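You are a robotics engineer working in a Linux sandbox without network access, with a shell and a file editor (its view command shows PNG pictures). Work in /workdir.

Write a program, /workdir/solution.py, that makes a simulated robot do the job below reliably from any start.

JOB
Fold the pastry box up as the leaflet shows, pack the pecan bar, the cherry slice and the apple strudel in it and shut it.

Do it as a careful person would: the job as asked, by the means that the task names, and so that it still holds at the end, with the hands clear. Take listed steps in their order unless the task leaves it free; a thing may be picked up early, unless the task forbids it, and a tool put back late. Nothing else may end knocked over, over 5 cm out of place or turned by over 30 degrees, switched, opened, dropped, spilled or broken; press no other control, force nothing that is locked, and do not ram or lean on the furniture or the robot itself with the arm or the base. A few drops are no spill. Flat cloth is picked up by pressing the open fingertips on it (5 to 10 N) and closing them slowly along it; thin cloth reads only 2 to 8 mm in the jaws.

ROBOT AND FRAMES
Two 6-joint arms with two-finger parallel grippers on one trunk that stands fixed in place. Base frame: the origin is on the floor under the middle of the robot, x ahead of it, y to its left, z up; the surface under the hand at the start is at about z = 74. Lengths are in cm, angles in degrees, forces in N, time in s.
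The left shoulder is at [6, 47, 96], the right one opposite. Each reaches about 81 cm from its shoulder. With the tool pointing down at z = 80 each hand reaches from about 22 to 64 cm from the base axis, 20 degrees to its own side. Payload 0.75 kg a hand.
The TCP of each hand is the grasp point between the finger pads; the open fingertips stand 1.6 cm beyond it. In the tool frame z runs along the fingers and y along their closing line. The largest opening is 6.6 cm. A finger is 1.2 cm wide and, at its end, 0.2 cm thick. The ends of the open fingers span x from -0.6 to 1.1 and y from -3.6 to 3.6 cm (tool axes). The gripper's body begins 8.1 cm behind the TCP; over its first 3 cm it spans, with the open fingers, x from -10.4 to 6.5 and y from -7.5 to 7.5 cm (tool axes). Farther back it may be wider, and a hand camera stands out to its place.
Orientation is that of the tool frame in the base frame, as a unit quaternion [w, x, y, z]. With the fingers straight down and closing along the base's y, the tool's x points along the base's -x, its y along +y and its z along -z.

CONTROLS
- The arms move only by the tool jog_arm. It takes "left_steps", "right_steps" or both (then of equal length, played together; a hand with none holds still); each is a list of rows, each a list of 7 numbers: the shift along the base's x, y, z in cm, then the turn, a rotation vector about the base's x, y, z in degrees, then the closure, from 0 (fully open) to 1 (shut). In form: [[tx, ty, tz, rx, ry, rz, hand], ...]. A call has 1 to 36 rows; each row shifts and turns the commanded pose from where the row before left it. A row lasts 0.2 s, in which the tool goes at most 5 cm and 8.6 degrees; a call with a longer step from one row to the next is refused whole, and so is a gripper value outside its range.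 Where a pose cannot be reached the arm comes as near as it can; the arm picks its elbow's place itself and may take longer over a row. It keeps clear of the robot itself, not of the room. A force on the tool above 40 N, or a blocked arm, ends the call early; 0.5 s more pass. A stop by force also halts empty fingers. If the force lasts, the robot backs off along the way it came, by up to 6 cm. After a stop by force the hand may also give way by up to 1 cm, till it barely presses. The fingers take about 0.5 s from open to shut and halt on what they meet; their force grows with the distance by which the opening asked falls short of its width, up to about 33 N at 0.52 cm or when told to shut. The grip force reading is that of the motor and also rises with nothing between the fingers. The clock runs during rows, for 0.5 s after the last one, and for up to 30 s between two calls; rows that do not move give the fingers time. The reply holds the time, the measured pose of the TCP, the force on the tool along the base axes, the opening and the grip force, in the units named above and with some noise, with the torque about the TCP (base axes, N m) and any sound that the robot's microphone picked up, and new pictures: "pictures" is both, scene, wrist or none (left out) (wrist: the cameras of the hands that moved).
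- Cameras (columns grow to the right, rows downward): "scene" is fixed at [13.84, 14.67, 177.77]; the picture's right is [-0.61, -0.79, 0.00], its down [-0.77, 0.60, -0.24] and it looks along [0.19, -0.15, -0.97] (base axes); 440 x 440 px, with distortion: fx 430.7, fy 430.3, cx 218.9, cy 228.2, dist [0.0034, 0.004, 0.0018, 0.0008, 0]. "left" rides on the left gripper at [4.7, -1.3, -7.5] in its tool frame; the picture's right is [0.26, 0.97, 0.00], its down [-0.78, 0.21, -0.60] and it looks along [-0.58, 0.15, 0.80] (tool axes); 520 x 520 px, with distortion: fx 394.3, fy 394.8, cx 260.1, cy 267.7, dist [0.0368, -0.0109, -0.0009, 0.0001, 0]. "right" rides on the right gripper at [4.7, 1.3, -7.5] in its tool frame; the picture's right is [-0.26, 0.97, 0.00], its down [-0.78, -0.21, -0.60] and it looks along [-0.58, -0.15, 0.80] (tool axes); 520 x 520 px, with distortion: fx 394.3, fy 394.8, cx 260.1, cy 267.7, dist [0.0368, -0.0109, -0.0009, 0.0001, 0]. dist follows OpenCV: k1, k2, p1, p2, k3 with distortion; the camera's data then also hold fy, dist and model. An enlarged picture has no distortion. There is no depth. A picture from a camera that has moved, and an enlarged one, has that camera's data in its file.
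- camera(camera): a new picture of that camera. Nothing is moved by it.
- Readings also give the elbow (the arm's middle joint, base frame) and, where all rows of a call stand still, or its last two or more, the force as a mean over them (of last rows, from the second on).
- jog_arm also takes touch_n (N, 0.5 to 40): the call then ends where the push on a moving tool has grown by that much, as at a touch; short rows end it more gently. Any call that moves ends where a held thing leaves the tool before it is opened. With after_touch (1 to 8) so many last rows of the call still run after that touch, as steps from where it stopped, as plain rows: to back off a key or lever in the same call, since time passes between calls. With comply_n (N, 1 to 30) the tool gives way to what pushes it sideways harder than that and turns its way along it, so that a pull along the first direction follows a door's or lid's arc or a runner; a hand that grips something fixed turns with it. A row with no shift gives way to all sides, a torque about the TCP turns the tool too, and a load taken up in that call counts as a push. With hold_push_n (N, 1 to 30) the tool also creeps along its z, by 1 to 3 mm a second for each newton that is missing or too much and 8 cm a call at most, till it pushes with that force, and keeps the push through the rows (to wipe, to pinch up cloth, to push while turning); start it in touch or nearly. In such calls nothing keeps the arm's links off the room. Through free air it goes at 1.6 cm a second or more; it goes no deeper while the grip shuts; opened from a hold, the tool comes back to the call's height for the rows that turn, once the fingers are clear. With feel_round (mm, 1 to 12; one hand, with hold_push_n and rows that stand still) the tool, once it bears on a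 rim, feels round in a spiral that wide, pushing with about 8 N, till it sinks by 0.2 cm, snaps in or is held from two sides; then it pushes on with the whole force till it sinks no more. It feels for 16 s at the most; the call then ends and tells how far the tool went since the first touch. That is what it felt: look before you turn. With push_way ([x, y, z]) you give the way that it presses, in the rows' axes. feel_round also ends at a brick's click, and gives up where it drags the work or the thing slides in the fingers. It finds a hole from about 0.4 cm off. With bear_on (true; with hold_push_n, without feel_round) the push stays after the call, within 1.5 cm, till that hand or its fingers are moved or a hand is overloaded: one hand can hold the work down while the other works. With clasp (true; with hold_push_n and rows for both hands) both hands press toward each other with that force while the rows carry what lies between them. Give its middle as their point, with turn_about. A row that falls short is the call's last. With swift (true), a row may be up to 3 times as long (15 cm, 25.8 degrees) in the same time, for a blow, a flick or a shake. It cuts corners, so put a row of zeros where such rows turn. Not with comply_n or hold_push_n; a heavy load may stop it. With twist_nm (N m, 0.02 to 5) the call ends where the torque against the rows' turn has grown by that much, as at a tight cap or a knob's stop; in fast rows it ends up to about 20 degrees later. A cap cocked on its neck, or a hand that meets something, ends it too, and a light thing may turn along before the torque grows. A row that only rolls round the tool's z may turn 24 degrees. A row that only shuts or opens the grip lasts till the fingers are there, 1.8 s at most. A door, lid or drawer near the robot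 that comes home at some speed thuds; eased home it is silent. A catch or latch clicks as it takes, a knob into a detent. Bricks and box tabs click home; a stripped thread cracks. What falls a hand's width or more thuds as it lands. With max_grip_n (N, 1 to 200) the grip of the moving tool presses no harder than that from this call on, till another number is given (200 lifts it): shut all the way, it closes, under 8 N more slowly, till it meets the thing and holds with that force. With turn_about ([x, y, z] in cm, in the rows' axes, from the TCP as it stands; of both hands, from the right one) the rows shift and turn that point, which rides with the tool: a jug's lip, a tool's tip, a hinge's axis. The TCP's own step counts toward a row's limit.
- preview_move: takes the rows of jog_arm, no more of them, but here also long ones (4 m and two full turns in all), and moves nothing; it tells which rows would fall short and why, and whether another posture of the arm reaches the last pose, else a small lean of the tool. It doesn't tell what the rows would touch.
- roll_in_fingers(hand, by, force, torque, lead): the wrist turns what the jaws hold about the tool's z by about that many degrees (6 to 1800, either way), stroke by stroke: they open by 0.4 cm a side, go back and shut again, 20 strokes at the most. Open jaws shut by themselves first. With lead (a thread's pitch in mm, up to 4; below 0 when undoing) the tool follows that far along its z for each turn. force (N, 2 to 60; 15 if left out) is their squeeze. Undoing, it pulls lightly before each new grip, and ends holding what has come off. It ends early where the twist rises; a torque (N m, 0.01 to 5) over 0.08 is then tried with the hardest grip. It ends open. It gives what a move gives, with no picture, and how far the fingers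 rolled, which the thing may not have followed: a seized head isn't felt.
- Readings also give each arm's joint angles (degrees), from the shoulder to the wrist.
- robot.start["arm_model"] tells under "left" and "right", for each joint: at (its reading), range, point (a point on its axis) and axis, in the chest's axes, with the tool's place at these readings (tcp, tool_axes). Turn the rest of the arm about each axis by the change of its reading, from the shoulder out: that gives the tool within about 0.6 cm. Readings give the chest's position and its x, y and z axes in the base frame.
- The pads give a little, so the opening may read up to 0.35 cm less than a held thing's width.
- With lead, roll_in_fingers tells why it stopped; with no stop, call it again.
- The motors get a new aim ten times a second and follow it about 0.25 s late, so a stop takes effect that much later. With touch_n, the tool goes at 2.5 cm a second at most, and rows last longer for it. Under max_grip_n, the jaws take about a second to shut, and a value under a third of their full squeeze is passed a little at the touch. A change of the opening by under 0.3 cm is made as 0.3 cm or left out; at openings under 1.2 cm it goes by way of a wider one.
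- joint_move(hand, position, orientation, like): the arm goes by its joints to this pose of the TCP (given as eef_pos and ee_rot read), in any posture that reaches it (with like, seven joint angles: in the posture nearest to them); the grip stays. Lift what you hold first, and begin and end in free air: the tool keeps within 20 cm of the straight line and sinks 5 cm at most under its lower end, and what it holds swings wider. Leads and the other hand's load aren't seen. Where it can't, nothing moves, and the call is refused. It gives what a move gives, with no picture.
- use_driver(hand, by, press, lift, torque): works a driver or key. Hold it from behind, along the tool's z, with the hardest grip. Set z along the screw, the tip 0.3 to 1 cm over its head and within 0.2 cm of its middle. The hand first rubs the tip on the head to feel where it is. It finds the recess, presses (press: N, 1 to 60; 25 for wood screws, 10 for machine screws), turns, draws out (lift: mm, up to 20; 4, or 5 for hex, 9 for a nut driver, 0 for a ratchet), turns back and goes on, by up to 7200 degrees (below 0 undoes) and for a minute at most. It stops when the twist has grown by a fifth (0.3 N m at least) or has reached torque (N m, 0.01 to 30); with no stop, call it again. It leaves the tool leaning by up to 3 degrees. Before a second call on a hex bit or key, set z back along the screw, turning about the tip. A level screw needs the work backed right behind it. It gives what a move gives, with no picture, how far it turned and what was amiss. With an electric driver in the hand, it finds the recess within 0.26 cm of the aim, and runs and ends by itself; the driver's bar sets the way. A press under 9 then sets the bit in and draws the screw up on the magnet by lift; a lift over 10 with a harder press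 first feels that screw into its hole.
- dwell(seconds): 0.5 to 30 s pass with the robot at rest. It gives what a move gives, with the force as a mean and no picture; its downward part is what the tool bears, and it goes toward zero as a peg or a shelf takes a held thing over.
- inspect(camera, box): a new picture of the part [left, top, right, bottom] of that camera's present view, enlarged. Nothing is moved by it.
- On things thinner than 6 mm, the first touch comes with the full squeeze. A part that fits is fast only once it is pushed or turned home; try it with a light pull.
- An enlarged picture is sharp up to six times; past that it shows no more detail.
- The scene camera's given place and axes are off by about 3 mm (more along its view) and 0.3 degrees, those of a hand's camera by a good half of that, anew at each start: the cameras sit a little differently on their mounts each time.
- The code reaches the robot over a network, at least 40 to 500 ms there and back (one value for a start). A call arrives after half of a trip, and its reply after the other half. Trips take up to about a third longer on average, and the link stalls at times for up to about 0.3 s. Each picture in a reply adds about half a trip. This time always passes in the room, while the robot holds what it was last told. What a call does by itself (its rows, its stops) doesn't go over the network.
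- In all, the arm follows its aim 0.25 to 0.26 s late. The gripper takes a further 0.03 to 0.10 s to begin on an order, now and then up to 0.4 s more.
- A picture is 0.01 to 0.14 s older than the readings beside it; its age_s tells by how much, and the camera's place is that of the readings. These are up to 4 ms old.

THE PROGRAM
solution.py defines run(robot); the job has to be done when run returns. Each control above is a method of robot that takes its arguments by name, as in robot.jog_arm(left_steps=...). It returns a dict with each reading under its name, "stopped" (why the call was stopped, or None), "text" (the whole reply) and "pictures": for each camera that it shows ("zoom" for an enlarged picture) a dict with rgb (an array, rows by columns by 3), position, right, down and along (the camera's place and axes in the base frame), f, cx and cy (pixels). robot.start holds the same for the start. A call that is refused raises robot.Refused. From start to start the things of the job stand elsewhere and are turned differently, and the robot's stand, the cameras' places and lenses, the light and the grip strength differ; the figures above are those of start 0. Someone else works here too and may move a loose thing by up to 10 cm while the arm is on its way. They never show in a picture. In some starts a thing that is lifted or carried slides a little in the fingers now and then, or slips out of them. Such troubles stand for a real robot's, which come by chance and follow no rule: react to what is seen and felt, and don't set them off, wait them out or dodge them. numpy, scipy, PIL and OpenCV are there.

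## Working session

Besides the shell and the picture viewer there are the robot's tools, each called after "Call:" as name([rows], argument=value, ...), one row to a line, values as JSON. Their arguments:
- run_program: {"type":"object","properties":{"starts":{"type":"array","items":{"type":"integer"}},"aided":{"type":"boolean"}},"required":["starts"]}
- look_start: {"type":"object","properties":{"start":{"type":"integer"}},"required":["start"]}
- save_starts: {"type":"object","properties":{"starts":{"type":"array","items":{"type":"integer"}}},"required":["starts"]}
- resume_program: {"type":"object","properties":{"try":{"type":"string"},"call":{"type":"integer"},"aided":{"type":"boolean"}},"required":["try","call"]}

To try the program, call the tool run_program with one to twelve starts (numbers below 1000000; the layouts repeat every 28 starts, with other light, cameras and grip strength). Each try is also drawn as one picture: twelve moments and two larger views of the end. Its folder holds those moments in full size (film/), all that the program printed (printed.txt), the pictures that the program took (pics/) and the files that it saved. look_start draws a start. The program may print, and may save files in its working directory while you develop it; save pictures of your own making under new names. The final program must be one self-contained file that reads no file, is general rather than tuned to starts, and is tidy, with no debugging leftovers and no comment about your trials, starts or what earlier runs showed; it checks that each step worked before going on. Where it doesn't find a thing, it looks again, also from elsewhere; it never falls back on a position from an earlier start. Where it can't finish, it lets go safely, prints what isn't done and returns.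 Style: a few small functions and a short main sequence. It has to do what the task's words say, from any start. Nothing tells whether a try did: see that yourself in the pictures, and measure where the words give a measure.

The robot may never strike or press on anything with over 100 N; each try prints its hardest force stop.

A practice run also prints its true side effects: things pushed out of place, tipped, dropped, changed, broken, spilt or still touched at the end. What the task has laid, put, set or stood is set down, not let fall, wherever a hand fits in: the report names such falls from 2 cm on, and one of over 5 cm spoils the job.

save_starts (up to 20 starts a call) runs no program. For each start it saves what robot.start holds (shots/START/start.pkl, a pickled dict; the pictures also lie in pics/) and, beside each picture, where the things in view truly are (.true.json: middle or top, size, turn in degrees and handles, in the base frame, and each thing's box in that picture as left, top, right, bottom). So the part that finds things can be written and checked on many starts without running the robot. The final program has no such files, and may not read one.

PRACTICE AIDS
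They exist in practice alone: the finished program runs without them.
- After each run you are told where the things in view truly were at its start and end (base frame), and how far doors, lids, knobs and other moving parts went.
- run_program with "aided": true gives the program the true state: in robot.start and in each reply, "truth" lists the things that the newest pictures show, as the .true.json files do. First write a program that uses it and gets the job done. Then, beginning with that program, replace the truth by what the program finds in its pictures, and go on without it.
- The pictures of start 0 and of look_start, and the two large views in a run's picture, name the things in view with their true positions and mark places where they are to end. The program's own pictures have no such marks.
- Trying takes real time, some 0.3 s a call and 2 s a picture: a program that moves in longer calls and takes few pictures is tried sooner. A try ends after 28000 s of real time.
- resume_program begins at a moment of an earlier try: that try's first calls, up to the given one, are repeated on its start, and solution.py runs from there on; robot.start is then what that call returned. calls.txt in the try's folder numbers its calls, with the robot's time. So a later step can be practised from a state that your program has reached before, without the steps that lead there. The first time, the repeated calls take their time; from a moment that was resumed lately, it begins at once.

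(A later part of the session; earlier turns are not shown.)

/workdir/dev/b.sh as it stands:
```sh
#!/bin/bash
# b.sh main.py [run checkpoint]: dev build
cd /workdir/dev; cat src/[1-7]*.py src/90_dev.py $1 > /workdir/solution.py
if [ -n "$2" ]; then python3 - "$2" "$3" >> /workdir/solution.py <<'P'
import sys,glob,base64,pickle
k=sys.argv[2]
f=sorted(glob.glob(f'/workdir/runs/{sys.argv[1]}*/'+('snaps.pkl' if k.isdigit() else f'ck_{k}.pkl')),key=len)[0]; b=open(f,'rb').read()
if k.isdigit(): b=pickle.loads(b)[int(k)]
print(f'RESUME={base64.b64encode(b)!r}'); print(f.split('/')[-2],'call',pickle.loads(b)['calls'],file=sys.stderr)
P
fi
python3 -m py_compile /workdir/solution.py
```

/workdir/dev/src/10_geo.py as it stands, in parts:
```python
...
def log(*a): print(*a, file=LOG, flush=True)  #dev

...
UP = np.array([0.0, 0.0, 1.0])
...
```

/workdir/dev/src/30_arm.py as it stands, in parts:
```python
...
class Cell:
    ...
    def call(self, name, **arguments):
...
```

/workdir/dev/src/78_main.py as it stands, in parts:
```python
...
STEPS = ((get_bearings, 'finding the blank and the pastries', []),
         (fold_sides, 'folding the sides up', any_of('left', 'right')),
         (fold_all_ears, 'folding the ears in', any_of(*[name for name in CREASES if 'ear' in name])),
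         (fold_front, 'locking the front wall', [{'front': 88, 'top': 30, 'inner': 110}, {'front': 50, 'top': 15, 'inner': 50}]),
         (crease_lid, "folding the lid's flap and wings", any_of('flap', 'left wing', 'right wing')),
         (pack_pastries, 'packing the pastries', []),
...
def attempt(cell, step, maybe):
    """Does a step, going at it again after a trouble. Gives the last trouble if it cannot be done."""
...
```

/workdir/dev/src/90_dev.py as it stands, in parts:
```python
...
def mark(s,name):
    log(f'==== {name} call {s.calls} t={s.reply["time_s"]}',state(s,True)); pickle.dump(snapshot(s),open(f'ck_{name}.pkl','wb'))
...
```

```bash
cd /workdir/dev; cp -r src src_099; cat > mtest.py <<'P'
def main(cell):
    cell.verbose=1
    real=press_tabs; skip=[int(cell.robot.start['left_eef_pos'][0]*100)%2]
    def once(cell):
        if skip[0]:
            skip[0]=0; cell.mark('skipped'); return False
        return real(cell)
    globals()['press_tabs']=once
    for i,(step,_,creases) in enumerate(STEPS):
        trouble=attempt(cell,step,creases)
        if trouble: log('==== GAVE UP',trouble); break
        cell.stage=i+1; cell.mark(step.__name__)
    cell.call('dwell',seconds=10); cell.call('camera',camera='scene')
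P
./b.sh mtest.py
```

```text
(no output)
```

Call:
run_program(starts=[75,69,96,103,97,85,88,91,86,87,89,90], aided=true)

```text
start 75: the program ran to its end; ended at 1703 s after 940 calls; force stops 0; side effects: none; picture: runs/100_start75/film.png
truly, at the start (base frame, cm): pastry box middle [36.5, 18.1, 74.1], turned -6.0 degrees; pecan bar middle [35.0, -9.5, 75.6], turned -15.0 degrees; pastry box inside top [36.5, 18.2, 74.3], turned -6.0 degrees; cherry slice middle [42.2, -11.4, 75.5], turned -15.0 degrees; apple strudel middle [49.4, -13.2, 75.8], turned -17.0 degrees; pastry box right side middle [47.1, 17.0, 74.1], turned to 0.0 degrees (shut 90.0, open 0.0); pastry box back wall middle [37.6, 29.2, 74.1], turned to -0.0 degrees (shut 90.0, open 0.0); pastry box right back ear middle [48.2, 28.1, 74.1], turned to 0.0 degrees (shut 90.0, open 0.0); baking tray middle [42.2, -11.4, 74.5], turned -15.0 degrees; pastry box left side middle [25.9, 19.1, 74.1], turned to 0.0 degrees (shut 90.0, open 0.0); pastry box front wall middle [35.4, 6.9, 74.1], turned to -0.0 degrees (shut 90.0, open 0.0); pastry box right front ear middle [45.9, 5.6, 74.1], turned to -0.0 degrees (shut 90.0, open 0.0); pastry box left back ear middle [27.0, 30.2, 74.1], turned to 0.0 degrees (shut 90.0, open 0.0); pastry box wall top middle [35.1, 4.4, 74.1], turned to -0.0 degrees (shut 90.0, open 0.0); pastry box lid middle [38.6, 39.8, 74.1], turned to 0.0 degrees (shut 90.0, open 0.0); pastry box right lid wing middle [48.3, 39.1, 74.1], turned to 0.0 degrees (shut 90.0, open 0.0)
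truly, at the end (base frame, cm): pastry box middle [42.4, 7.9, 74.1], turned -12.0 degrees; pastry box inside top [42.4, 8.1, 74.3], turned -12.0 degrees; pastry box back wall middle [44.2, 16.6, 76.4], turned to 90.9 degrees (shut 90.0, open 0.0); pastry box left lid wing middle [34.5, 9.7, 76.7], turned to 87.6 degrees (shut 90.0, open 0.0); pastry box left side middle [34.1, 9.6, 76.4], turned to 89.4 degrees (shut 90.0, open 0.0); pastry box lid middle [42.4, 8.3, 78.4], turned to 90.6 degrees (shut 90.0, open 0.0); baking tray middle [42.2, -11.4, 74.5], turned -15.0 degrees; pastry box wall top middle [40.6, -0.5, 78.7], turned to 85.1 degrees (shut 90.0, open 0.0); pastry box right lid wing middle [50.3, 6.5, 76.7], turned to 87.6 degrees (shut 90.0, open 0.0); pastry box right side middle [50.6, 6.2, 76.4], turned to 89.4 degrees (shut 90.0, open 0.0); pastry box front wall middle [40.6, -0.8, 76.4], turned to 89.4 degrees (shut 90.0, open 0.0); pastry box inner wall middle [40.7, -0.1, 76.5], turned to 93.9 degrees (shut 90.0, open 0.0)
truly, parts that move: pastry box right side turns from 90 (shut) to 0 (open) degrees: 0 at the start, 0 to 132.5 on the way, 89.4 at the end; pastry box back wall turns from 90 (shut) to 0 (open) degrees: -0 at the start, -1.5 to 91 on the way, 90.9 at the end; pastry box right back ear turns from 90 (shut) to 0 (open) degrees: 0 at the start, 0 to 172 on the way, 98.7 at the end; pastry box left side turns from 90 (shut) to 0 (open) degrees: 0 at the start, 0 to 135 on the way, 89.4 at the end; pastry box front wall turns from 90 (shut) to 0 (open) degrees: -0 at the start, -0.1 to 91.4 on the way, 89.4 at the end; pastry box right front ear turns from 90 (shut) to 0 (open) degrees: -0 at the start, -0 to 172 on the way, 89.6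 at the end; pastry box left back ear turns from 90 (shut) to 0 (open) degrees: 0 at the start, -1.4 to 172 on the way, 98.7 at the end; pastry box wall top turns from 90 (shut) to 0 (open) degrees: -0 at the start, -0 to 86.7 on the way, 85.1 at the end

start 69: the program ran to its end; ended at 1833 s after 946 calls; force stops 1, the hardest at 40 N; side effects: none; picture: runs/100_start69/film.png
truly, at the start (base frame, cm): pastry box middle [33.3, 20.6, 74.1], turned 25.0 degrees; pecan bar middle [36.5, -9.3, 75.6], turned -120.0 degrees; pastry box inside top [33.2, 20.8, 74.3], turned 25.0 degrees; cherry slice middle [32.9, -15.7, 75.5], turned -120.0 degrees; apple strudel middle [29.3, -22.2, 75.8], turned -122.0 degrees; baking tray middle [32.9, -15.7, 74.5], turned -119.0 degrees; pastry box right side middle [42.9, 25.2, 74.1], turned to 0.0 degrees (shut 90.0, open 0.0); pastry box right back ear middle [38.2, 35.2, 74.1], turned to 0.0 degrees (shut 90.0, open 0.0); pastry box right front ear middle [47.8, 14.9, 74.1], turned to -0.0 degrees (shut 90.0, open 0.0); pastry box back wall middle [28.5, 30.7, 74.1], turned to -0.0 degrees (shut 90.0, open 0.0); pastry box front wall middle [38.1, 10.5, 74.1], turned to -0.0 degrees (shut 90.0, open 0.0); pastry box wall top middle [39.2, 8.2, 74.1], turned to -0.0 degrees (shut 90.0, open 0.0); pastry box left front ear middle [28.6, 5.8, 74.1], turned to -0.0 degrees (shut 90.0, open 0.0); pastry box left side middle [23.7, 16.1, 74.1], turned to 0.0 degrees (shut 90.0, open 0.0); pastry box inner wall middle [40.3, 5.9, 74.1], turned to -0.0 degrees (shut 90.0, open 0.0); pastry box left back ear middle [18.9, 26.1, 74.1], turned to 0.0 degrees (shut 90.0, open 0.0)
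truly, at the end (base frame, cm): pastry box middle [40.9, 8.8, 74.1], turned -10.0 degrees; pastry box inside top [40.9, 9.0, 74.3], turned -10.0 degrees; baking tray middle [32.9, -15.7, 74.5], turned -119.0 degrees; pastry box back wall middle [42.5, 17.5, 76.4], turned to 90.7 degrees (shut 90.0, open 0.0); pastry box left lid wing middle [33.0, 10.5, 76.6], turned to 87.6 degrees (shut 90.0, open 0.0); pastry box left side middle [32.6, 10.3, 76.4], turned to 89.5 degrees (shut 90.0, open 0.0); pastry box lid middle [41.0, 9.2, 78.3], turned to 91.6 degrees (shut 90.0, open 0.0); pastry box right lid wing middle [48.8, 7.6, 76.6], turned to 87.6 degrees (shut 90.0, open 0.0); pastry box wall top middle [39.3, 0.3, 78.7], turned to 86.6 degrees (shut 90.0, open 0.0); pastry box right side middle [49.2, 7.3, 76.4], turned to 89.5 degrees (shut 90.0, open 0.0); pastry box front wall middle [39.3, 0.0, 76.4], turned to 89.4 degrees (shut 90.0, open 0.0); pastry box inner wall middle [39.4, 0.7, 76.5], turned to 92.5 degrees (shut 90.0, open 0.0)
truly, parts that move: pastry box right side turns from 90 (shut) to 0 (open) degrees: 0 at the start, 0 to 134.9 on the way, 89.5 at the end; pastry box right back ear turns from 90 (shut) to 0 (open) degrees: 0 at the start, -1.3 to 172 on the way, 93.9 at the end; pastry box right front ear turns from 90 (shut) to 0 (open) degrees: -0 at the start, -1.3 to 172 on the way, 89.6 at the end; pastry box back wall turns from 90 (shut) to 0 (open) degrees: -0 at the start, -1.4 to 90.8 on the way, 90.7 at the end; pastry box front wall turns from 90 (shut) to 0 (open) degrees: -0 at the start, -0.1 to 91.4 on the way, 89.4 at the end; pastry box wall top turns from 90 (shut) to 0 (open) degrees: -0 at the start, -0 to 88.3 on the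 way, 86.6 at the end; pastry box left front ear turns from 90 (shut) to 0 (open) degrees: -0 at the start, -1.6 to 172 on the way, 89.6 at the end; pastry box left side turns from 90 (shut) to 0 (open) degrees: 0 at the start, 0 to 135.1 on the way, 89.5 at the end

start 96: the program ran to its end; ended at 2027 s after 961 calls; force stops 1, the hardest at 45 N; side effects: none; picture: runs/100_start96/film.png
truly, at the start (base frame, cm): pastry box middle [46.0, 18.5, 74.1], turned -2.0 degrees; pecan bar middle [42.7, -21.4, 75.6], turned 134.0 degrees; pastry box inside top [46.0, 18.6, 74.3], turned -2.0 degrees; cherry slice middle [37.5, -16.1, 75.5], turned 134.0 degrees; apple strudel middle [32.4, -10.8, 75.8], turned 132.0 degrees; baking tray middle [37.5, -16.1, 74.5], turned 134.0 degrees; pastry box left side middle [35.3, 18.9, 74.1], turned to 0.0 degrees (shut 90.0, open 0.0); pastry box left front ear middle [34.9, 7.5, 74.1], turned to -0.0 degrees (shut 90.0, open 0.0); pastry box inner wall middle [45.3, 2.2, 74.1], turned to -0.0 degrees (shut 90.0, open 0.0); pastry box front wall middle [45.5, 7.3, 74.1], turned to -0.0 degrees (shut 90.0, open 0.0); pastry box wall top middle [45.4, 4.7, 74.1], turned to -0.0 degrees (shut 90.0, open 0.0); pastry box left back ear middle [35.8, 30.0, 74.1], turned to 0.0 degrees (shut 90.0, open 0.0); pastry box back wall middle [46.4, 29.6, 74.1], turned to -0.0 degrees (shut 90.0, open 0.0); pastry box right side middle [56.6, 18.0, 74.1], turned to 0.0 degrees (shut 90.0, open 0.0); pastry box right front ear middle [56.2, 6.6, 74.1], turned to -0.0 degrees (shut 90.0, open 0.0); pastry box left lid wing middle [37.2, 41.0, 74.1], turned to 0.0 degrees (shut 90.0, open 0.0)
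truly, at the end (base frame, cm): pastry box middle [41.6, 7.2, 74.1], turned -7.0 degrees; pastry box inside top [41.6, 7.3, 74.3], turned -7.0 degrees; baking tray middle [37.5, -16.1, 74.5], turned 134.0 degrees; pastry box back wall middle [42.7, 16.0, 76.4], turned to 90.7 degrees (shut 90.0, open 0.0); pastry box left lid wing middle [33.7, 8.4, 76.6], turned to 87.6 degrees (shut 90.0, open 0.0); pastry box left side middle [33.3, 8.2, 76.4], turned to 89.5 degrees (shut 90.0, open 0.0); pastry box lid middle [41.7, 7.6, 78.3], turned to 91.6 degrees (shut 90.0, open 0.0); pastry box wall top middle [40.6, -1.4, 78.7], turned to 85.6 degrees (shut 90.0, open 0.0); pastry box front wall middle [40.5, -1.7, 76.4], turned to 89.4 degrees (shut 90.0, open 0.0); pastry box right lid wing middle [49.6, 6.4, 76.6], turned to 87.6 degrees (shut 90.0, open 0.0); pastry box inner wall middle [40.6, -1.0, 76.5], turned to 93.4 degrees (shut 90.0, open 0.0); pastry box right side middle [50.0, 6.1, 76.4], turned to 89.5 degrees (shut 90.0, open 0.0)
truly, parts that move: pastry box left side turns from 90 (shut) to 0 (open) degrees: 0 at the start, 0 to 132.8 on the way, 89.5 at the end; pastry box left front ear turns from 90 (shut) to 0 (open) degrees: -0 at the start, -0.1 to 172 on the way, 89.6 at the end; pastry box inner wall turns from 90 (shut) to 0 (open) degrees: -0 at the start, -0.1 to 124.2 on the way, 93.4 at the end; pastry box front wall turns from 90 (shut) to 0 (open) degrees: -0 at the start, -0.1 to 93.8 on the way, 89.4 at the end; pastry box wall top turns from 90 (shut) to 0 (open) degrees: -0 at the start, -1.4 to 86.6 on the way, 85.6 at the end; pastry box left back ear turns from 90 (shut) to 0 (open) degrees: 0 at the start, 0 to 172 on the way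, 94.4 at the end; pastry box back wall turns from 90 (shut) to 0 (open) degrees: -0 at the start, -1.5 to 90.8 on the way, 90.7 at the end; pastry box right side turns from 90 (shut) to 0 (open) degrees: 0 at the start, 0 to 128.6 on the way, 89.5 at the end

start 103: the program ran to its end; ended at 1489 s after 850 calls; force stops 0; side effects: none; picture: runs/100_start103/film.png
truly, at the start (base frame, cm): pastry box middle [36.5, 18.1, 74.1], turned -6.0 degrees; pecan bar middle [35.0, -9.5, 75.6], turned -15.0 degrees; pastry box inside top [36.5, 18.2, 74.3], turned -6.0 degrees; cherry slice middle [42.2, -11.4, 75.5], turned -15.0 degrees; apple strudel middle [49.4, -13.2, 75.8], turned -17.0 degrees; baking tray middle [42.2, -11.4, 74.5], turned -15.0 degrees; pastry box inner wall middle [34.9, 1.8, 74.1], turned to -0.0 degrees (shut 90.0, open 0.0); pastry box left side middle [25.9, 19.1, 74.1], turned to 0.0 degrees (shut 90.0, open 0.0); pastry box front wall middle [35.4, 6.9, 74.1], turned to -0.0 degrees (shut 90.0, open 0.0); pastry box left front ear middle [24.7, 7.8, 74.1], turned to -0.0 degrees (shut 90.0, open 0.0); pastry box wall top middle [35.1, 4.4, 74.1], turned to -0.0 degrees (shut 90.0, open 0.0); pastry box right side middle [47.1, 17.0, 74.1], turned to 0.0 degrees (shut 90.0, open 0.0); pastry box back wall middle [37.6, 29.2, 74.1], turned to -0.0 degrees (shut 90.0, open 0.0); pastry box right front ear middle [45.9, 5.6, 74.1], turned to -0.0 degrees (shut 90.0, open 0.0); pastry box left back ear middle [27.0, 30.2, 74.1], turned to 0.0 degrees (shut 90.0, open 0.0); pastry box right back ear middle [48.2, 28.1, 74.1], turned to 0.0 degrees (shut 90.0, open 0.0)
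truly, at the end (base frame, cm): pastry box inside top [40.8, 7.9, 74.3], turned -9.0 degrees; pastry box back wall middle [42.2, 16.5, 76.4], turned to 90.6 degrees (shut 90.0, open 0.0); pastry box left lid wing middle [32.9, 9.1, 76.6], turned to 87.6 degrees (shut 90.0, open 0.0); pastry box left side middle [32.5, 9.0, 76.4], turned to 89.4 degrees (shut 90.0, open 0.0); pastry box lid middle [40.9, 8.1, 78.3], turned to 91.6 degrees (shut 90.0, open 0.0); baking tray middle [42.2, -11.4, 74.5], turned -15.0 degrees; pastry box wall top middle [39.5, -0.8, 78.7], turned to 87.4 degrees (shut 90.0, open 0.0); pastry box right lid wing middle [48.8, 6.7, 76.6], turned to 87.6 degrees (shut 90.0, open 0.0); pastry box right side middle [49.1, 6.4, 76.4], turned to 89.4 degrees (shut 90.0, open 0.0); pastry box front wall middle [39.4, -1.1, 76.4], turned to 89.3 degrees (shut 90.0, open 0.0); pastry box inner wall middle [39.6, -0.4, 76.5], turned to 91.7 degrees (shut 90.0, open 0.0)
truly, parts that move: pastry box inner wall turns from 90 (shut) to 0 (open) degrees: -0 at the start, -0 to 121.1 on the way, 91.7 at the end; pastry box left side turns from 90 (shut) to 0 (open) degrees: 0 at the start, 0 to 135.4 on the way, 89.4 at the end; pastry box front wall turns from 90 (shut) to 0 (open) degrees: -0 at the start, -0.1 to 91 on the way, 89.3 at the end; pastry box left front ear turns from 90 (shut) to 0 (open) degrees: -0 at the start, -2 to 172 on the way, 89.6 at the end; pastry box wall top turns from 90 (shut) to 0 (open) degrees: -0 at the start, -0 to 88.5 on the way, 87.4 at the end; pastry box right side turns from 90 (shut) to 0 (open) degrees: 0 at the start, 0 to 135.2 on the way, 89.4 at the end; pastry box back wall turns from 90 (shut) to 0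 (open) degrees: -0 at the start, -1.4 to 90.8 on the way, 90.6 at the end; pastry box right front ear turns from 90 (shut) to 0 (open) degrees: -0 at the start, -1.7 to 172 on the way, 89.6 at the end

start 97: the program ran to its end; ended at 1889 s after 928 calls; force stops 2, the hardest at 45 N; side effects: none; picture: runs/100_start97/film.png
truly, at the start (base frame, cm): pastry box middle [33.3, 20.6, 74.1], turned 25.0 degrees; pecan bar middle [36.5, -9.3, 75.6], turned -120.0 degrees; pastry box inside top [33.2, 20.8, 74.3], turned 25.0 degrees; cherry slice middle [32.9, -15.7, 75.5], turned -120.0 degrees; apple strudel middle [29.3, -22.2, 75.8], turned -122.0 degrees; baking tray middle [32.9, -15.7, 74.5], turned -119.0 degrees; pastry box front wall middle [38.1, 10.5, 74.1], turned to -0.0 degrees (shut 90.0, open 0.0); pastry box right side middle [42.9, 25.2, 74.1], turned to 0.0 degrees (shut 90.0, open 0.0); pastry box wall top middle [39.2, 8.2, 74.1], turned to -0.0 degrees (shut 90.0, open 0.0); pastry box right front ear middle [47.8, 14.9, 74.1], turned to -0.0 degrees (shut 90.0, open 0.0); pastry box left side middle [23.7, 16.1, 74.1], turned to 0.0 degrees (shut 90.0, open 0.0); pastry box inner wall middle [40.3, 5.9, 74.1], turned to -0.0 degrees (shut 90.0, open 0.0); pastry box back wall middle [28.5, 30.7, 74.1], turned to -0.0 degrees (shut 90.0, open 0.0); pastry box left front ear middle [28.6, 5.8, 74.1], turned to -0.0 degrees (shut 90.0, open 0.0); pastry box right back ear middle [38.2, 35.2, 74.1], turned to 0.0 degrees (shut 90.0, open 0.0); pastry box left back ear middle [18.9, 26.1, 74.1], turned to 0.0 degrees (shut 90.0, open 0.0)
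truly, at the end (base frame, cm): pastry box inside top [40.4, 7.0, 74.3], turned -5.0 degrees; baking tray middle [32.9, -15.8, 74.5], turned -119.0 degrees; pastry box back wall middle [41.2, 15.7, 76.4], turned to 90.8 degrees (shut 90.0, open 0.0); pastry box left lid wing middle [32.4, 7.8, 76.6], turned to 87.6 degrees (shut 90.0, open 0.0); pastry box left side middle [32.0, 7.6, 76.4], turned to 89.7 degrees (shut 90.0, open 0.0); pastry box lid middle [40.4, 7.3, 78.3], turned to 91.4 degrees (shut 90.0, open 0.0); pastry box wall top middle [39.5, -1.7, 78.7], turned to 86.9 degrees (shut 90.0, open 0.0); pastry box front wall middle [39.5, -2.1, 76.4], turned to 89.4 degrees (shut 90.0, open 0.0); pastry box right lid wing middle [48.3, 6.3, 76.6], turned to 87.6 degrees (shut 90.0, open 0.0); pastry box inner wall middle [39.6, -1.4, 76.5], turned to 92.2 degrees (shut 90.0, open 0.0); pastry box right side middle [48.7, 6.0, 76.4], turned to 89.6 degrees (shut 90.0, open 0.0)
truly, parts that move: pastry box front wall turns from 90 (shut) to 0 (open) degrees: -0 at the start, -0.1 to 90.7 on the way, 89.4 at the end; pastry box right side turns from 90 (shut) to 0 (open) degrees: 0 at the start, 0 to 130.9 on the way, 89.6 at the end; pastry box wall top turns from 90 (shut) to 0 (open) degrees: -0 at the start, -0 to 87.8 on the way, 86.9 at the end; pastry box right front ear turns from 90 (shut) to 0 (open) degrees: -0 at the start, -0 to 172 on the way, 89.6 at the end; pastry box left side turns from 90 (shut) to 0 (open) degrees: 0 at the start, 0 to 135.7 on the way, 89.7 at the end; pastry box inner wall turns from 90 (shut) to 0 (open) degrees: -0 at the start, -0 to 122.4 on the way, 92.2 at the end; pastry box back wall turns from 90 (shut) to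 0 (open) degrees: -0 at the start, -1.6 to 91 on the way, 90.8 at the end; pastry box left front ear turns from 90 (shut) to 0 (open) degrees: -0 at the start, -3.2 to 172 on the way, 89.6 at the end

start 85: the program ran to its end; ended at 2126 s after 1047 calls; force stops 1, the hardest at 44 N; side effects: none; picture: runs/100_start85/film.png
truly, at the start (base frame, cm): pastry box middle [47.7, 18.9, 74.1], turned 6.0 degrees; pecan bar middle [64.5, -15.1, 75.6], turned -179.0 degrees; pastry box inside top [47.7, 19.1, 74.3], turned 6.0 degrees; cherry slice middle [57.1, -15.3, 75.5], turned -179.0 degrees; apple strudel middle [49.7, -15.6, 75.8], turned 179.0 degrees; pastry box left side middle [37.1, 17.8, 74.1], turned to 0.0 degrees (shut 90.0, open 0.0); pastry box left front ear middle [38.3, 6.4, 74.1], turned to -0.0 degrees (shut 90.0, open 0.0); pastry box left back ear middle [36.0, 28.8, 74.1], turned to 0.0 degrees (shut 90.0, open 0.0); pastry box front wall middle [48.9, 7.8, 74.1], turned to -0.0 degrees (shut 90.0, open 0.0); pastry box back wall middle [46.5, 30.0, 74.1], turned to -0.0 degrees (shut 90.0, open 0.0); pastry box wall top middle [49.1, 5.2, 74.1], turned to -0.0 degrees (shut 90.0, open 0.0); pastry box inner wall middle [49.4, 2.7, 74.1], turned to -0.0 degrees (shut 90.0, open 0.0); pastry box right side middle [58.3, 20.0, 74.1], turned to 0.0 degrees (shut 90.0, open 0.0); pastry box left lid wing middle [35.7, 39.9, 74.1], turned to 0.0 degrees (shut 90.0, open 0.0); pastry box right front ear middle [59.5, 8.7, 74.1], turned to -0.0 degrees (shut 90.0, open 0.0); pastry box right back ear middle [57.1, 31.1, 74.1], turned to 0.0 degrees (shut 90.0, open 0.0)
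truly, at the end (base frame, cm): pastry box inside top [39.2, 3.8, 74.3], turned 8.0 degrees; pastry box back wall middle [37.9, 12.4, 76.4], turned to 90.6 degrees (shut 90.0, open 0.0); pastry box wall top middle [40.5, -4.9, 78.7], turned to 82.6 degrees (shut 90.0, open 0.0); pastry box lid middle [39.2, 4.1, 78.3], turned to 91.6 degrees (shut 90.0, open 0.0); pastry box front wall middle [40.6, -5.2, 76.4], turned to 89.4 degrees (shut 90.0, open 0.0); pastry box left lid wing middle [31.3, 2.7, 76.6], turned to 87.6 degrees (shut 90.0, open 0.0); pastry box left side middle [30.9, 2.4, 76.4], turned to 89.5 degrees (shut 90.0, open 0.0); pastry box inner wall middle [40.5, -4.5, 76.5], turned to 96.4 degrees (shut 90.0, open 0.0); pastry box lid flap middle [40.4, -4.0, 76.2], turned to 93.0 degrees (shut 90.0, open 0.0); pastry box right lid wing middle [47.2, 5.0, 76.6], turned to 87.6 degrees (shut 90.0, open 0.0); pastry box right side middle [47.6, 4.9, 76.4], turned to 89.5 degrees (shut 90.0, open 0.0); baking tray middle [57.1, -15.3, 74.5], turned -178.0 degrees
truly, parts that move: pastry box left side turns from 90 (shut) to 0 (open) degrees: 0 at the start, 0 to 134.9 on the way, 89.5 at the end; pastry box left front ear turns from 90 (shut) to 0 (open) degrees: -0 at the start, -1.3 to 172 on the way, 89.6 at the end; pastry box left back ear turns from 90 (shut) to 0 (open) degrees: 0 at the start, -1.3 to 172 on the way, 94.3 at the end; pastry box front wall turns from 90 (shut) to 0 (open) degrees: -0 at the start, -0.2 to 93.8 on the way, 89.4 at the end; pastry box back wall turns from 90 (shut) to 0 (open) degrees: -0 at the start, -2.3 to 91.3 on the way, 90.6 at the end; pastry box wall top turns from 90 (shut) to 0 (open) degrees: -0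 at the start, -0 to 83.3 on the way, 82.6 at the end; pastry box inner wall turns from 90 (shut) to 0 (open) degrees: -0 at the start, -0 to 124.1 on the way, 96.4 at the end; pastry box right side turns from 90 (shut) to 0 (open) degrees: 0 at the start, 0 to 134.6 on the way, 89.5 at the end

start 88: the program ran to its end; ended at 1721 s after 906 calls; force stops 1, the hardest at 46 N; side effects: none; picture: runs/100_start88/film.png
truly, at the start (base frame, cm): pastry box middle [31.2, 8.5, 74.1], turned -6.0 degrees; pecan bar middle [42.4, -25.1, 75.6], turned 4.0 degrees; pastry box inside top [31.2, 8.7, 74.3], turned -6.0 degrees; cherry slice middle [49.8, -24.6, 75.5], turned 4.0 degrees; apple strudel middle [57.2, -24.0, 75.8], turned 2.0 degrees; baking tray middle [49.8, -24.6, 74.5], turned 4.0 degrees; pastry box front wall middle [30.1, -2.6, 74.1], turned to -0.0 degrees (shut 90.0, open 0.0); pastry box wall top middle [29.8, -5.2, 74.1], turned to -0.0 degrees (shut 90.0, open 0.0); pastry box left side middle [20.6, 9.6, 74.1], turned to 0.0 degrees (shut 90.0, open 0.0); pastry box inner wall middle [29.6, -7.7, 74.1], turned to -0.0 degrees (shut 90.0, open 0.0); pastry box left front ear middle [19.5, -1.8, 74.1], turned to -0.0 degrees (shut 90.0, open 0.0); pastry box right front ear middle [40.7, -4.0, 74.1], turned to -0.0 degrees (shut 90.0, open 0.0); pastry box right side middle [41.8, 7.4, 74.1], turned to 0.0 degrees (shut 90.0, open 0.0); pastry box back wall middle [32.4, 19.6, 74.1], turned to -0.0 degrees (shut 90.0, open 0.0); pastry box left back ear middle [21.8, 20.6, 74.1], turned to 0.0 degrees (shut 90.0, open 0.0); pastry box right back ear middle [43.0, 18.5, 74.1], turned to 0.0 degrees (shut 90.0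, open 0.0)
truly, at the end (base frame, cm): pastry box middle [42.8, 2.6, 74.1], turned 0.0 degrees; pastry box inside top [42.8, 2.8, 74.3], turned 0.0 degrees; pastry box left back ear middle [36.9, 11.0, 76.4], turned to 94.1 degrees (shut 90.0, open 0.0); baking tray middle [49.8, -24.6, 74.5], turned 4.0 degrees; pastry box back wall middle [42.8, 11.5, 76.4], turned to 90.7 degrees (shut 90.0, open 0.0); pastry box wall top middle [42.7, -6.0, 78.7], turned to 86.8 degrees (shut 90.0, open 0.0); pastry box front wall middle [42.7, -6.3, 76.4], turned to 89.4 degrees (shut 90.0, open 0.0); pastry box left lid wing middle [34.8, 2.9, 76.6], turned to 87.6 degrees (shut 90.0, open 0.0); pastry box left side middle [34.4, 2.6, 76.4], turned to 89.5 degrees (shut 90.0, open 0.0); pastry box inner wall middle [42.7, -5.6, 76.5], turned to 92.3 degrees (shut 90.0, open 0.0); pastry box lid middle [42.8, 3.0, 78.3], turned to 91.6 degrees (shut 90.0, open 0.0); pastry box lid flap middle [42.7, -5.2, 76.2], turned to 91.8 degrees (shut 90.0, open 0.0); pastry box right lid wing middle [50.8, 2.8, 76.6], turned to 87.6 degrees (shut 90.0, open 0.0)
truly, parts that move: pastry box front wall turns from 90 (shut) to 0 (open) degrees: -0 at the start, -0.4 to 93 on the way, 89.4 at the end; pastry box wall top turns from 90 (shut) to 0 (open) degrees: -0 at the start, -0 to 87 on the way, 86.8 at the end; pastry box left side turns from 90 (shut) to 0 (open) degrees: 0 at the start, 0 to 136.1 on the way, 89.5 at the end; pastry box inner wall turns from 90 (shut) to 0 (open) degrees: -0 at the start, -0 to 122.9 on the way, 92.3 at the end; pastry box left front ear turns from 90 (shut) to 0 (open) degrees: -0 at the start, -3.2 to 172 on the way, 89.6 at the end; pastry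 box right front ear turns from 90 (shut) to 0 (open) degrees: -0 at the start, -0.8 to 172 on the way, 89.6 at the end; pastry box right side turns from 90 (shut) to 0 (open) degrees: 0 at the start, 0 to 134.6 on the way, 89.5 at the end; pastry box back wall turns from 90 (shut) to 0 (open) degrees: -0 at the start, -1.6 to 90.8 on the way, 90.7 at the end

start 91: the program ran to its end; ended at 1666 s after 940 calls; force stops 0; side effects: none; picture: runs/100_start91/film.png
truly, at the start (base frame, cm): pastry box middle [50.9, 16.6, 74.1], turned 3.0 degrees; pecan bar middle [55.7, -25.0, 75.6], turned 57.0 degrees; pastry box inside top [50.9, 16.8, 74.3], turned 3.0 degrees; cherry slice middle [59.7, -18.8, 75.5], turned 57.0 degrees; apple strudel middle [63.7, -12.6, 75.8], turned 55.0 degrees; pastry box left side middle [40.2, 15.9, 74.1], turned to 0.0 degrees (shut 90.0, open 0.0); pastry box left back ear middle [39.6, 27.0, 74.1], turned to 0.0 degrees (shut 90.0, open 0.0); pastry box left front ear middle [40.9, 4.5, 74.1], turned to -0.0 degrees (shut 90.0, open 0.0); pastry box back wall middle [50.2, 27.7, 74.1], turned to -0.0 degrees (shut 90.0, open 0.0); pastry box front wall middle [51.6, 5.4, 74.1], turned to -0.0 degrees (shut 90.0, open 0.0); pastry box wall top middle [51.7, 2.8, 74.1], turned to -0.0 degrees (shut 90.0, open 0.0); pastry box inner wall middle [51.9, 0.3, 74.1], turned to -0.0 degrees (shut 90.0, open 0.0); pastry box left lid wing middle [39.9, 38.1, 74.1], turned to 0.0 degrees (shut 90.0, open 0.0); pastry box right side middle [61.5, 17.2, 74.1], turned to 0.0 degrees (shut 90.0, open 0.0); pastry box lid middle [49.6, 38.4, 74.1], turned to 0.0 degrees (shut 90.0, open 0.0); pastry box right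 back ear middle [60.8, 28.3, 74.1], turned to 0.0 degrees (shut 90.0, open 0.0)
truly, at the end (base frame, cm): pastry box middle [41.7, 1.9, 74.1], turned -3.0 degrees; pastry box inside top [41.7, 2.1, 74.3], turned -3.0 degrees; pastry box back wall middle [42.2, 10.8, 76.4], turned to 90.8 degrees (shut 90.0, open 0.0); pastry box wall top middle [41.2, -6.7, 78.7], turned to 86.6 degrees (shut 90.0, open 0.0); pastry box front wall middle [41.2, -7.0, 76.4], turned to 89.4 degrees (shut 90.0, open 0.0); pastry box inner wall middle [41.3, -6.3, 76.5], turned to 92.5 degrees (shut 90.0, open 0.0); pastry box left lid wing middle [33.7, 2.5, 76.6], turned to 87.6 degrees (shut 90.0, open 0.0); pastry box left side middle [33.3, 2.4, 76.4], turned to 89.7 degrees (shut 90.0, open 0.0); pastry box lid middle [41.7, 2.3, 78.3], turned to 91.4 degrees (shut 90.0, open 0.0); baking tray middle [59.7, -18.8, 74.5], turned 57.0 degrees
truly, parts that move: pastry box left side turns from 90 (shut) to 0 (open) degrees: 0 at the start, 0 to 129.7 on the way, 89.7 at the end; pastry box left back ear turns from 90 (shut) to 0 (open) degrees: 0 at the start, -1.3 to 172 on the way, 98.5 at the end; pastry box left front ear turns from 90 (shut) to 0 (open) degrees: -0 at the start, -1.2 to 172 on the way, 89.6 at the end; pastry box back wall turns from 90 (shut) to 0 (open) degrees: -0 at the start, -1.5 to 91.1 on the way, 90.8 at the end; pastry box front wall turns from 90 (shut) to 0 (open) degrees: -0 at the start, -0.1 to 90.7 on the way, 89.4 at the end; pastry box wall top turns from 90 (shut) to 0 (open) degrees: -0 at the start, -0 to 88.2 on the way, 86.6 at the end; pastry box inner wall turns from 90 (shut) to 0 (open) degrees: -0 at the start, -0 to 129.3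 on the way, 92.5 at the end; pastry box left lid wing turns from 90 (shut) to 0 (open) degrees: 0 at the start, 0 to 152.8 on the way, 87.6 at the end

start 86: the program ran to its end; ended at 1665 s after 908 calls; force stops 1, the hardest at 40 N; side effects: none; picture: runs/100_start86/film.png
truly, at the start (base frame, cm): pastry box middle [39.3, 11.8, 74.1], turned -11.0 degrees; pecan bar middle [43.8, -25.0, 75.6], turned 165.0 degrees; pastry box inside top [39.3, 11.9, 74.3], turned -11.0 degrees; cherry slice middle [36.6, -23.2, 75.5], turned 165.0 degrees; apple strudel middle [29.5, -21.4, 75.8], turned 163.0 degrees; baking tray middle [36.6, -23.2, 74.5], turned 166.0 degrees; pastry box left side middle [28.8, 13.8, 74.1], turned to 0.0 degrees (shut 90.0, open 0.0); pastry box front wall middle [37.2, 0.8, 74.1], turned to -0.0 degrees (shut 90.0, open 0.0); pastry box left front ear middle [26.7, 2.6, 74.1], turned to -0.0 degrees (shut 90.0, open 0.0); pastry box wall top middle [36.7, -1.7, 74.1], turned to -0.0 degrees (shut 90.0, open 0.0); pastry box inner wall middle [36.2, -4.2, 74.1], turned to -0.0 degrees (shut 90.0, open 0.0); pastry box right side middle [49.8, 9.7, 74.1], turned to 0.0 degrees (shut 90.0, open 0.0); pastry box back wall middle [41.4, 22.7, 74.1], turned to -0.0 degrees (shut 90.0, open 0.0); pastry box left back ear middle [31.0, 24.7, 74.1], turned to 0.0 degrees (shut 90.0, open 0.0); pastry box right front ear middle [47.6, -1.5, 74.1], turned to -0.0 degrees (shut 90.0, open 0.0); pastry box right back ear middle [51.9, 20.7, 74.1], turned to 0.0 degrees (shut 90.0, open 0.0)
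truly, at the end (base frame, cm): pastry box middle [41.1, 2.9, 74.1], turned 2.0 degrees; pastry box inside top [41.1, 3.1, 74.3], turned 2.0 degrees; baking tray middle [36.6, -23.2, 74.5], turned 166.0 degrees; pastry box back wall middle [40.8, 11.8, 76.4], turned to 90.6 degrees (shut 90.0, open 0.0); pastry box wall top middle [41.3, -5.7, 78.7], turned to 85.1 degrees (shut 90.0, open 0.0); pastry box front wall middle [41.3, -6.0, 76.4], turned to 89.4 degrees (shut 90.0, open 0.0); pastry box inner wall middle [41.3, -5.3, 76.5], turned to 94.0 degrees (shut 90.0, open 0.0); pastry box left lid wing middle [33.0, 2.9, 76.6], turned to 87.6 degrees (shut 90.0, open 0.0); pastry box lid middle [41.1, 3.4, 78.3], turned to 91.6 degrees (shut 90.0, open 0.0); pastry box left side middle [32.7, 2.7, 76.4], turned to 89.5 degrees (shut 90.0, open 0.0); pastry box right lid wing middle [49.1, 3.3, 76.6], turned to 87.6 degrees (shut 90.0, open 0.0); pastry box right side middle [49.5, 3.1, 76.4], turned to 89.5 degrees (shut 90.0, open 0.0)
truly, parts that move: pastry box left side turns from 90 (shut) to 0 (open) degrees: 0 at the start, 0 to 135.3 on the way, 89.5 at the end; pastry box front wall turns from 90 (shut) to 0 (open) degrees: -0 at the start, -0.1 to 90.6 on the way, 89.4 at the end; pastry box left front ear turns from 90 (shut) to 0 (open) degrees: -0 at the start, -1.9 to 172 on the way, 89.6 at the end; pastry box wall top turns from 90 (shut) to 0 (open) degrees: -0 at the start, -0 to 85.9 on the way, 85.1 at the end; pastry box inner wall turns from 90 (shut) to 0 (open) degrees: -0 at the start, -0 to 122.4 on the way, 94 at the end; pastry box right side turns from 90 (shut) to 0 (open) degrees: 0 at the start, 0 to 131.2 on the way, 89.5 at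 the end; pastry box back wall turns from 90 (shut) to 0 (open) degrees: -0 at the start, -1.4 to 90.8 on the way, 90.6 at the end; pastry box left back ear turns from 90 (shut) to 0 (open) degrees: 0 at the start, -1.9 to 172 on the way, 93.4 at the end

start 87: the program ran to its end; ended at 1553 s after 894 calls; force stops 0; side effects: none; picture: runs/100_start87/film.png
truly, at the start (base frame, cm): pastry box middle [40.9, 9.1, 74.1], turned -43.0 degrees; pecan bar middle [57.4, -26.8, 75.6], turned -139.0 degrees; pastry box inside top [41.0, 9.2, 74.3], turned -43.0 degrees; cherry slice middle [51.9, -31.7, 75.5], turned -139.0 degrees; apple strudel middle [46.3, -36.6, 75.8], turned -141.0 degrees; pastry box front wall middle [33.3, 1.0, 74.1], turned to -0.0 degrees (shut 90.0, open 0.0); pastry box wall top middle [31.5, -0.9, 74.1], turned to -0.0 degrees (shut 90.0, open 0.0); pastry box inner wall middle [29.7, -2.8, 74.1], turned to -0.0 degrees (shut 90.0, open 0.0); pastry box left front ear middle [25.3, 8.1, 74.1], turned to -0.0 degrees (shut 90.0, open 0.0); pastry box right front ear middle [40.8, -6.5, 74.1], turned to -0.0 degrees (shut 90.0, open 0.0); pastry box left side middle [33.2, 16.4, 74.1], turned to 0.0 degrees (shut 90.0, open 0.0); pastry box right side middle [48.7, 1.8, 74.1], turned to 0.0 degrees (shut 90.0, open 0.0); pastry box back wall middle [48.6, 17.2, 74.1], turned to -0.0 degrees (shut 90.0, open 0.0); pastry box left back ear middle [40.8, 24.5, 74.1], turned to 0.0 degrees (shut 90.0, open 0.0); pastry box right back ear middle [56.3, 9.9, 74.1], turned to 0.0 degrees (shut 90.0, open 0.0); baking tray middle [51.9, -31.7, 74.5], turned -138.0 degrees
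truly, at the end (base frame, cm): pastry box middle [41.5, 1.5, 74.1], turned -3.0 degrees; pastry box inside top [41.5, 1.7, 74.3], turned -3.0 degrees; baking tray middle [51.9, -31.7, 74.5], turned -138.0 degrees; pastry box wall top middle [41.1, -7.1, 78.7], turned to 88.4 degrees (shut 90.0, open 0.0); pastry box back wall middle [41.9, 10.4, 76.4], turned to 90.6 degrees (shut 90.0, open 0.0); pastry box front wall middle [41.1, -7.4, 76.4], turned to 89.3 degrees (shut 90.0, open 0.0); pastry box inner wall middle [41.1, -6.7, 76.5], turned to 90.7 degrees (shut 90.0, open 0.0); pastry box left lid wing middle [33.5, 2.1, 76.6], turned to 87.6 degrees (shut 90.0, open 0.0); pastry box left side middle [33.1, 1.9, 76.4], turned to 89.4 degrees (shut 90.0, open 0.0); pastry box lid middle [41.5, 2.0, 78.3], turned to 91.6 degrees (shut 90.0, open 0.0)
truly, parts that move: pastry box front wall turns from 90 (shut) to 0 (open) degrees: -0 at the start, -0.1 to 91.3 on the way, 89.3 at the end; pastry box wall top turns from 90 (shut) to 0 (open) degrees: -0 at the start, -1.8 to 88.6 on the way, 88.4 at the end; pastry box inner wall turns from 90 (shut) to 0 (open) degrees: -0 at the start, -0 to 123.6 on the way, 90.7 at the end; pastry box left front ear turns from 90 (shut) to 0 (open) degrees: -0 at the start, -2 to 172 on the way, 89.6 at the end; pastry box right front ear turns from 90 (shut) to 0 (open) degrees: -0 at the start, -1.2 to 172 on the way, 89.6 at the end; pastry box left side turns from 90 (shut) to 0 (open) degrees: 0 at the start, 0 to 135.4 on the way, 89.4 at the end; pastry box right side turns from 90 (shut) to 0 (open) degrees: 0 at the start, 0 to 133.4 on the way, 89.5 at the end; pastry box back wall turns from 90 (shut) to 0 (open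) degrees: -0 at the start, -1.7 to 90.9 on the way, 90.6 at the end

start 89: the program ran to its end; ended at 1936 s after 983 calls; force stops 0; side effects: none; picture: runs/100_start89/film.png
truly, at the start (base frame, cm): pastry box middle [41.4, 11.9, 74.1], turned -32.0 degrees; pecan bar middle [54.4, -28.5, 75.6], turned -166.0 degrees; pastry box inside top [41.5, 12.0, 74.3], turned -32.0 degrees; cherry slice middle [47.3, -30.4, 75.5], turned -166.0 degrees; apple strudel middle [40.1, -32.3, 75.8], turned -168.0 degrees; baking tray middle [47.3, -30.4, 74.5], turned -165.0 degrees; pastry box left front ear middle [26.3, 7.8, 74.1], turned to -0.0 degrees (shut 90.0, open 0.0); pastry box wall top middle [34.2, 0.2, 74.1], turned to -0.0 degrees (shut 90.0, open 0.0); pastry box front wall middle [35.5, 2.4, 74.1], turned to -0.0 degrees (shut 90.0, open 0.0); pastry box inner wall middle [32.8, -2.0, 74.1], turned to -0.0 degrees (shut 90.0, open 0.0); pastry box left side middle [32.3, 17.5, 74.1], turned to 0.0 degrees (shut 90.0, open 0.0); pastry box right front ear middle [44.5, -3.4, 74.1], turned to -0.0 degrees (shut 90.0, open 0.0); pastry box right side middle [50.5, 6.3, 74.1], turned to 0.0 degrees (shut 90.0, open 0.0); pastry box left back ear middle [38.2, 26.9, 74.1], turned to 0.0 degrees (shut 90.0, open 0.0); pastry box back wall middle [47.3, 21.4, 74.1], turned to -0.0 degrees (shut 90.0, open 0.0); pastry box right back ear middle [56.3, 15.8, 74.1], turned to 0.0 degrees (shut 90.0, open 0.0)
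truly, at the end (base frame, cm): pastry box inside top [41.3, 2.3, 74.3], turned -1.0 degrees; baking tray middle [47.3, -30.4, 74.5], turned -165.0 degrees; pastry box back wall middle [41.4, 11.0, 76.4], turned to 90.7 degrees (shut 90.0, open 0.0); pastry box wall top middle [41.1, -6.5, 78.7], turned to 85.7 degrees (shut 90.0, open 0.0); pastry box front wall middle [41.1, -6.8, 76.4], turned to 89.4 degrees (shut 90.0, open 0.0); pastry box inner wall middle [41.2, -6.1, 76.5], turned to 93.4 degrees (shut 90.0, open 0.0); pastry box left lid wing middle [33.2, 2.4, 76.6], turned to 87.6 degrees (shut 90.0, open 0.0); pastry box left side middle [32.8, 2.2, 76.4], turned to 89.5 degrees (shut 90.0, open 0.0); pastry box lid middle [41.3, 2.6, 78.3], turned to 91.6 degrees (shut 90.0, open 0.0)
truly, parts that move: pastry box left front ear turns from 90 (shut) to 0 (open) degrees: -0 at the start, -7.6 to 172 on the way, 89.6 at the end; pastry box wall top turns from 90 (shut) to 0 (open) degrees: -0 at the start, -0 to 87.4 on the way, 85.7 at the end; pastry box front wall turns from 90 (shut) to 0 (open) degrees: -0 at the start, -0.1 to 90.7 on the way, 89.4 at the end; pastry box inner wall turns from 90 (shut) to 0 (open) degrees: -0 at the start, -0 to 137.2 on the way, 93.4 at the end; pastry box left side turns from 90 (shut) to 0 (open) degrees: 0 at the start, 0 to 134.8 on the way, 89.5 at the end; pastry box right front ear turns from 90 (shut) to 0 (open) degrees: -0 at the start, -0.3 to 172 on the way, 89.6 at the end; pastry box right side turns from 90 (shut) to 0 (open) degrees: 0 at the start, 0 to 131.3 on the way, 89.5 at the end; pastry box left back ear turns from 90 (shut) to 0 (open) degrees: 0 at the start, -1.3 to 172 on the way,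 93.5 at the end

start 90: the program ran to its end; ended at 1958 s after 985 calls; force stops 3, the hardest at 42 N; side effects: none; picture: runs/100_start90/film.png
truly, at the start (base frame, cm): pastry box middle [31.8, 20.1, 74.1], turned 21.0 degrees; pecan bar middle [31.6, -18.7, 75.6], turned 11.0 degrees; pastry box inside top [31.8, 20.3, 74.3], turned 21.0 degrees; cherry slice middle [38.9, -17.2, 75.5], turned 11.0 degrees; apple strudel middle [46.1, -15.7, 75.8], turned 9.0 degrees; baking tray middle [38.9, -17.2, 74.5], turned 12.0 degrees; pastry box right side middle [41.8, 23.9, 74.1], turned to 0.0 degrees (shut 90.0, open 0.0); pastry box front wall middle [35.8, 9.7, 74.1], turned to -0.0 degrees (shut 90.0, open 0.0); pastry box right front ear middle [45.8, 13.2, 74.1], turned to -0.0 degrees (shut 90.0, open 0.0); pastry box back wall middle [27.8, 30.6, 74.1], turned to -0.0 degrees (shut 90.0, open 0.0); pastry box wall top middle [36.7, 7.2, 74.1], turned to -0.0 degrees (shut 90.0, open 0.0); pastry box right back ear middle [37.8, 34.3, 74.1], turned to 0.0 degrees (shut 90.0, open 0.0); pastry box left side middle [21.9, 16.3, 74.1], turned to 0.0 degrees (shut 90.0, open 0.0); pastry box inner wall middle [37.6, 4.9, 74.1], turned to -0.0 degrees (shut 90.0, open 0.0); pastry box left front ear middle [25.9, 5.6, 74.1], turned to -0.0 degrees (shut 90.0, open 0.0); pastry box left back ear middle [17.9, 26.7, 74.1], turned to 0.0 degrees (shut 90.0, open 0.0)
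truly, at the end (base frame, cm): pastry box middle [43.1, 3.4, 74.1], turned -5.0 degrees; pastry box inside top [43.1, 3.6, 74.3], turned -5.0 degrees; baking tray middle [38.9, -17.2, 74.5], turned 12.0 degrees; pastry box back wall middle [43.8, 12.2, 76.4], turned to 90.9 degrees (shut 90.0, open 0.0); pastry box left lid wing middle [35.1, 4.3, 76.6], turned to 87.6 degrees (shut 90.0, open 0.0); pastry box wall top middle [42.3, -5.2, 78.7], turned to 86.6 degrees (shut 90.0, open 0.0); pastry box left side middle [34.7, 4.1, 76.4], turned to 89.7 degrees (shut 90.0, open 0.0); pastry box lid middle [43.1, 3.8, 78.3], turned to 91.4 degrees (shut 90.0, open 0.0); pastry box front wall middle [42.3, -5.5, 76.4], turned to 89.4 degrees (shut 90.0, open 0.0); pastry box inner wall middle [42.4, -4.8, 76.5], turned to 92.5 degrees (shut 90.0, open 0.0); pastry box lid flap middle [42.4, -4.4, 76.2], turned to 92.0 degrees (shut 90.0, open 0.0)
truly, parts that move: pastry box right side turns from 90 (shut) to 0 (open) degrees: 0 at the start, 0 to 134.3 on the way, 89.7 at the end; pastry box front wall turns from 90 (shut) to 0 (open) degrees: -0 at the start, -0.1 to 91.6 on the way, 89.4 at the end; pastry box right front ear turns from 90 (shut) to 0 (open) degrees: -0 at the start, -0.4 to 172 on the way, 89.6 at the end; pastry box back wall turns from 90 (shut) to 0 (open) degrees: -0 at the start, -1.5 to 91.2 on the way, 90.9 at the end; pastry box wall top turns from 90 (shut) to 0 (open) degrees: -0 at the start, -0 to 86.8 on the way, 86.6 at the end; pastry box right back ear turns from 90 (shut) to 0 (open) degrees: 0 at the start, -0.4 to 172 on the way, 99.3 at the end; pastry box left side turns from 90 (shut) to 0 (open) degrees: 0 at the start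, 0 to 134.7 on the way, 89.7 at the end; pastry box inner wall turns from 90 (shut) to 0 (open) degrees: -0 at the start, -0.1 to 121.5 on the way, 92.5 at the end
```

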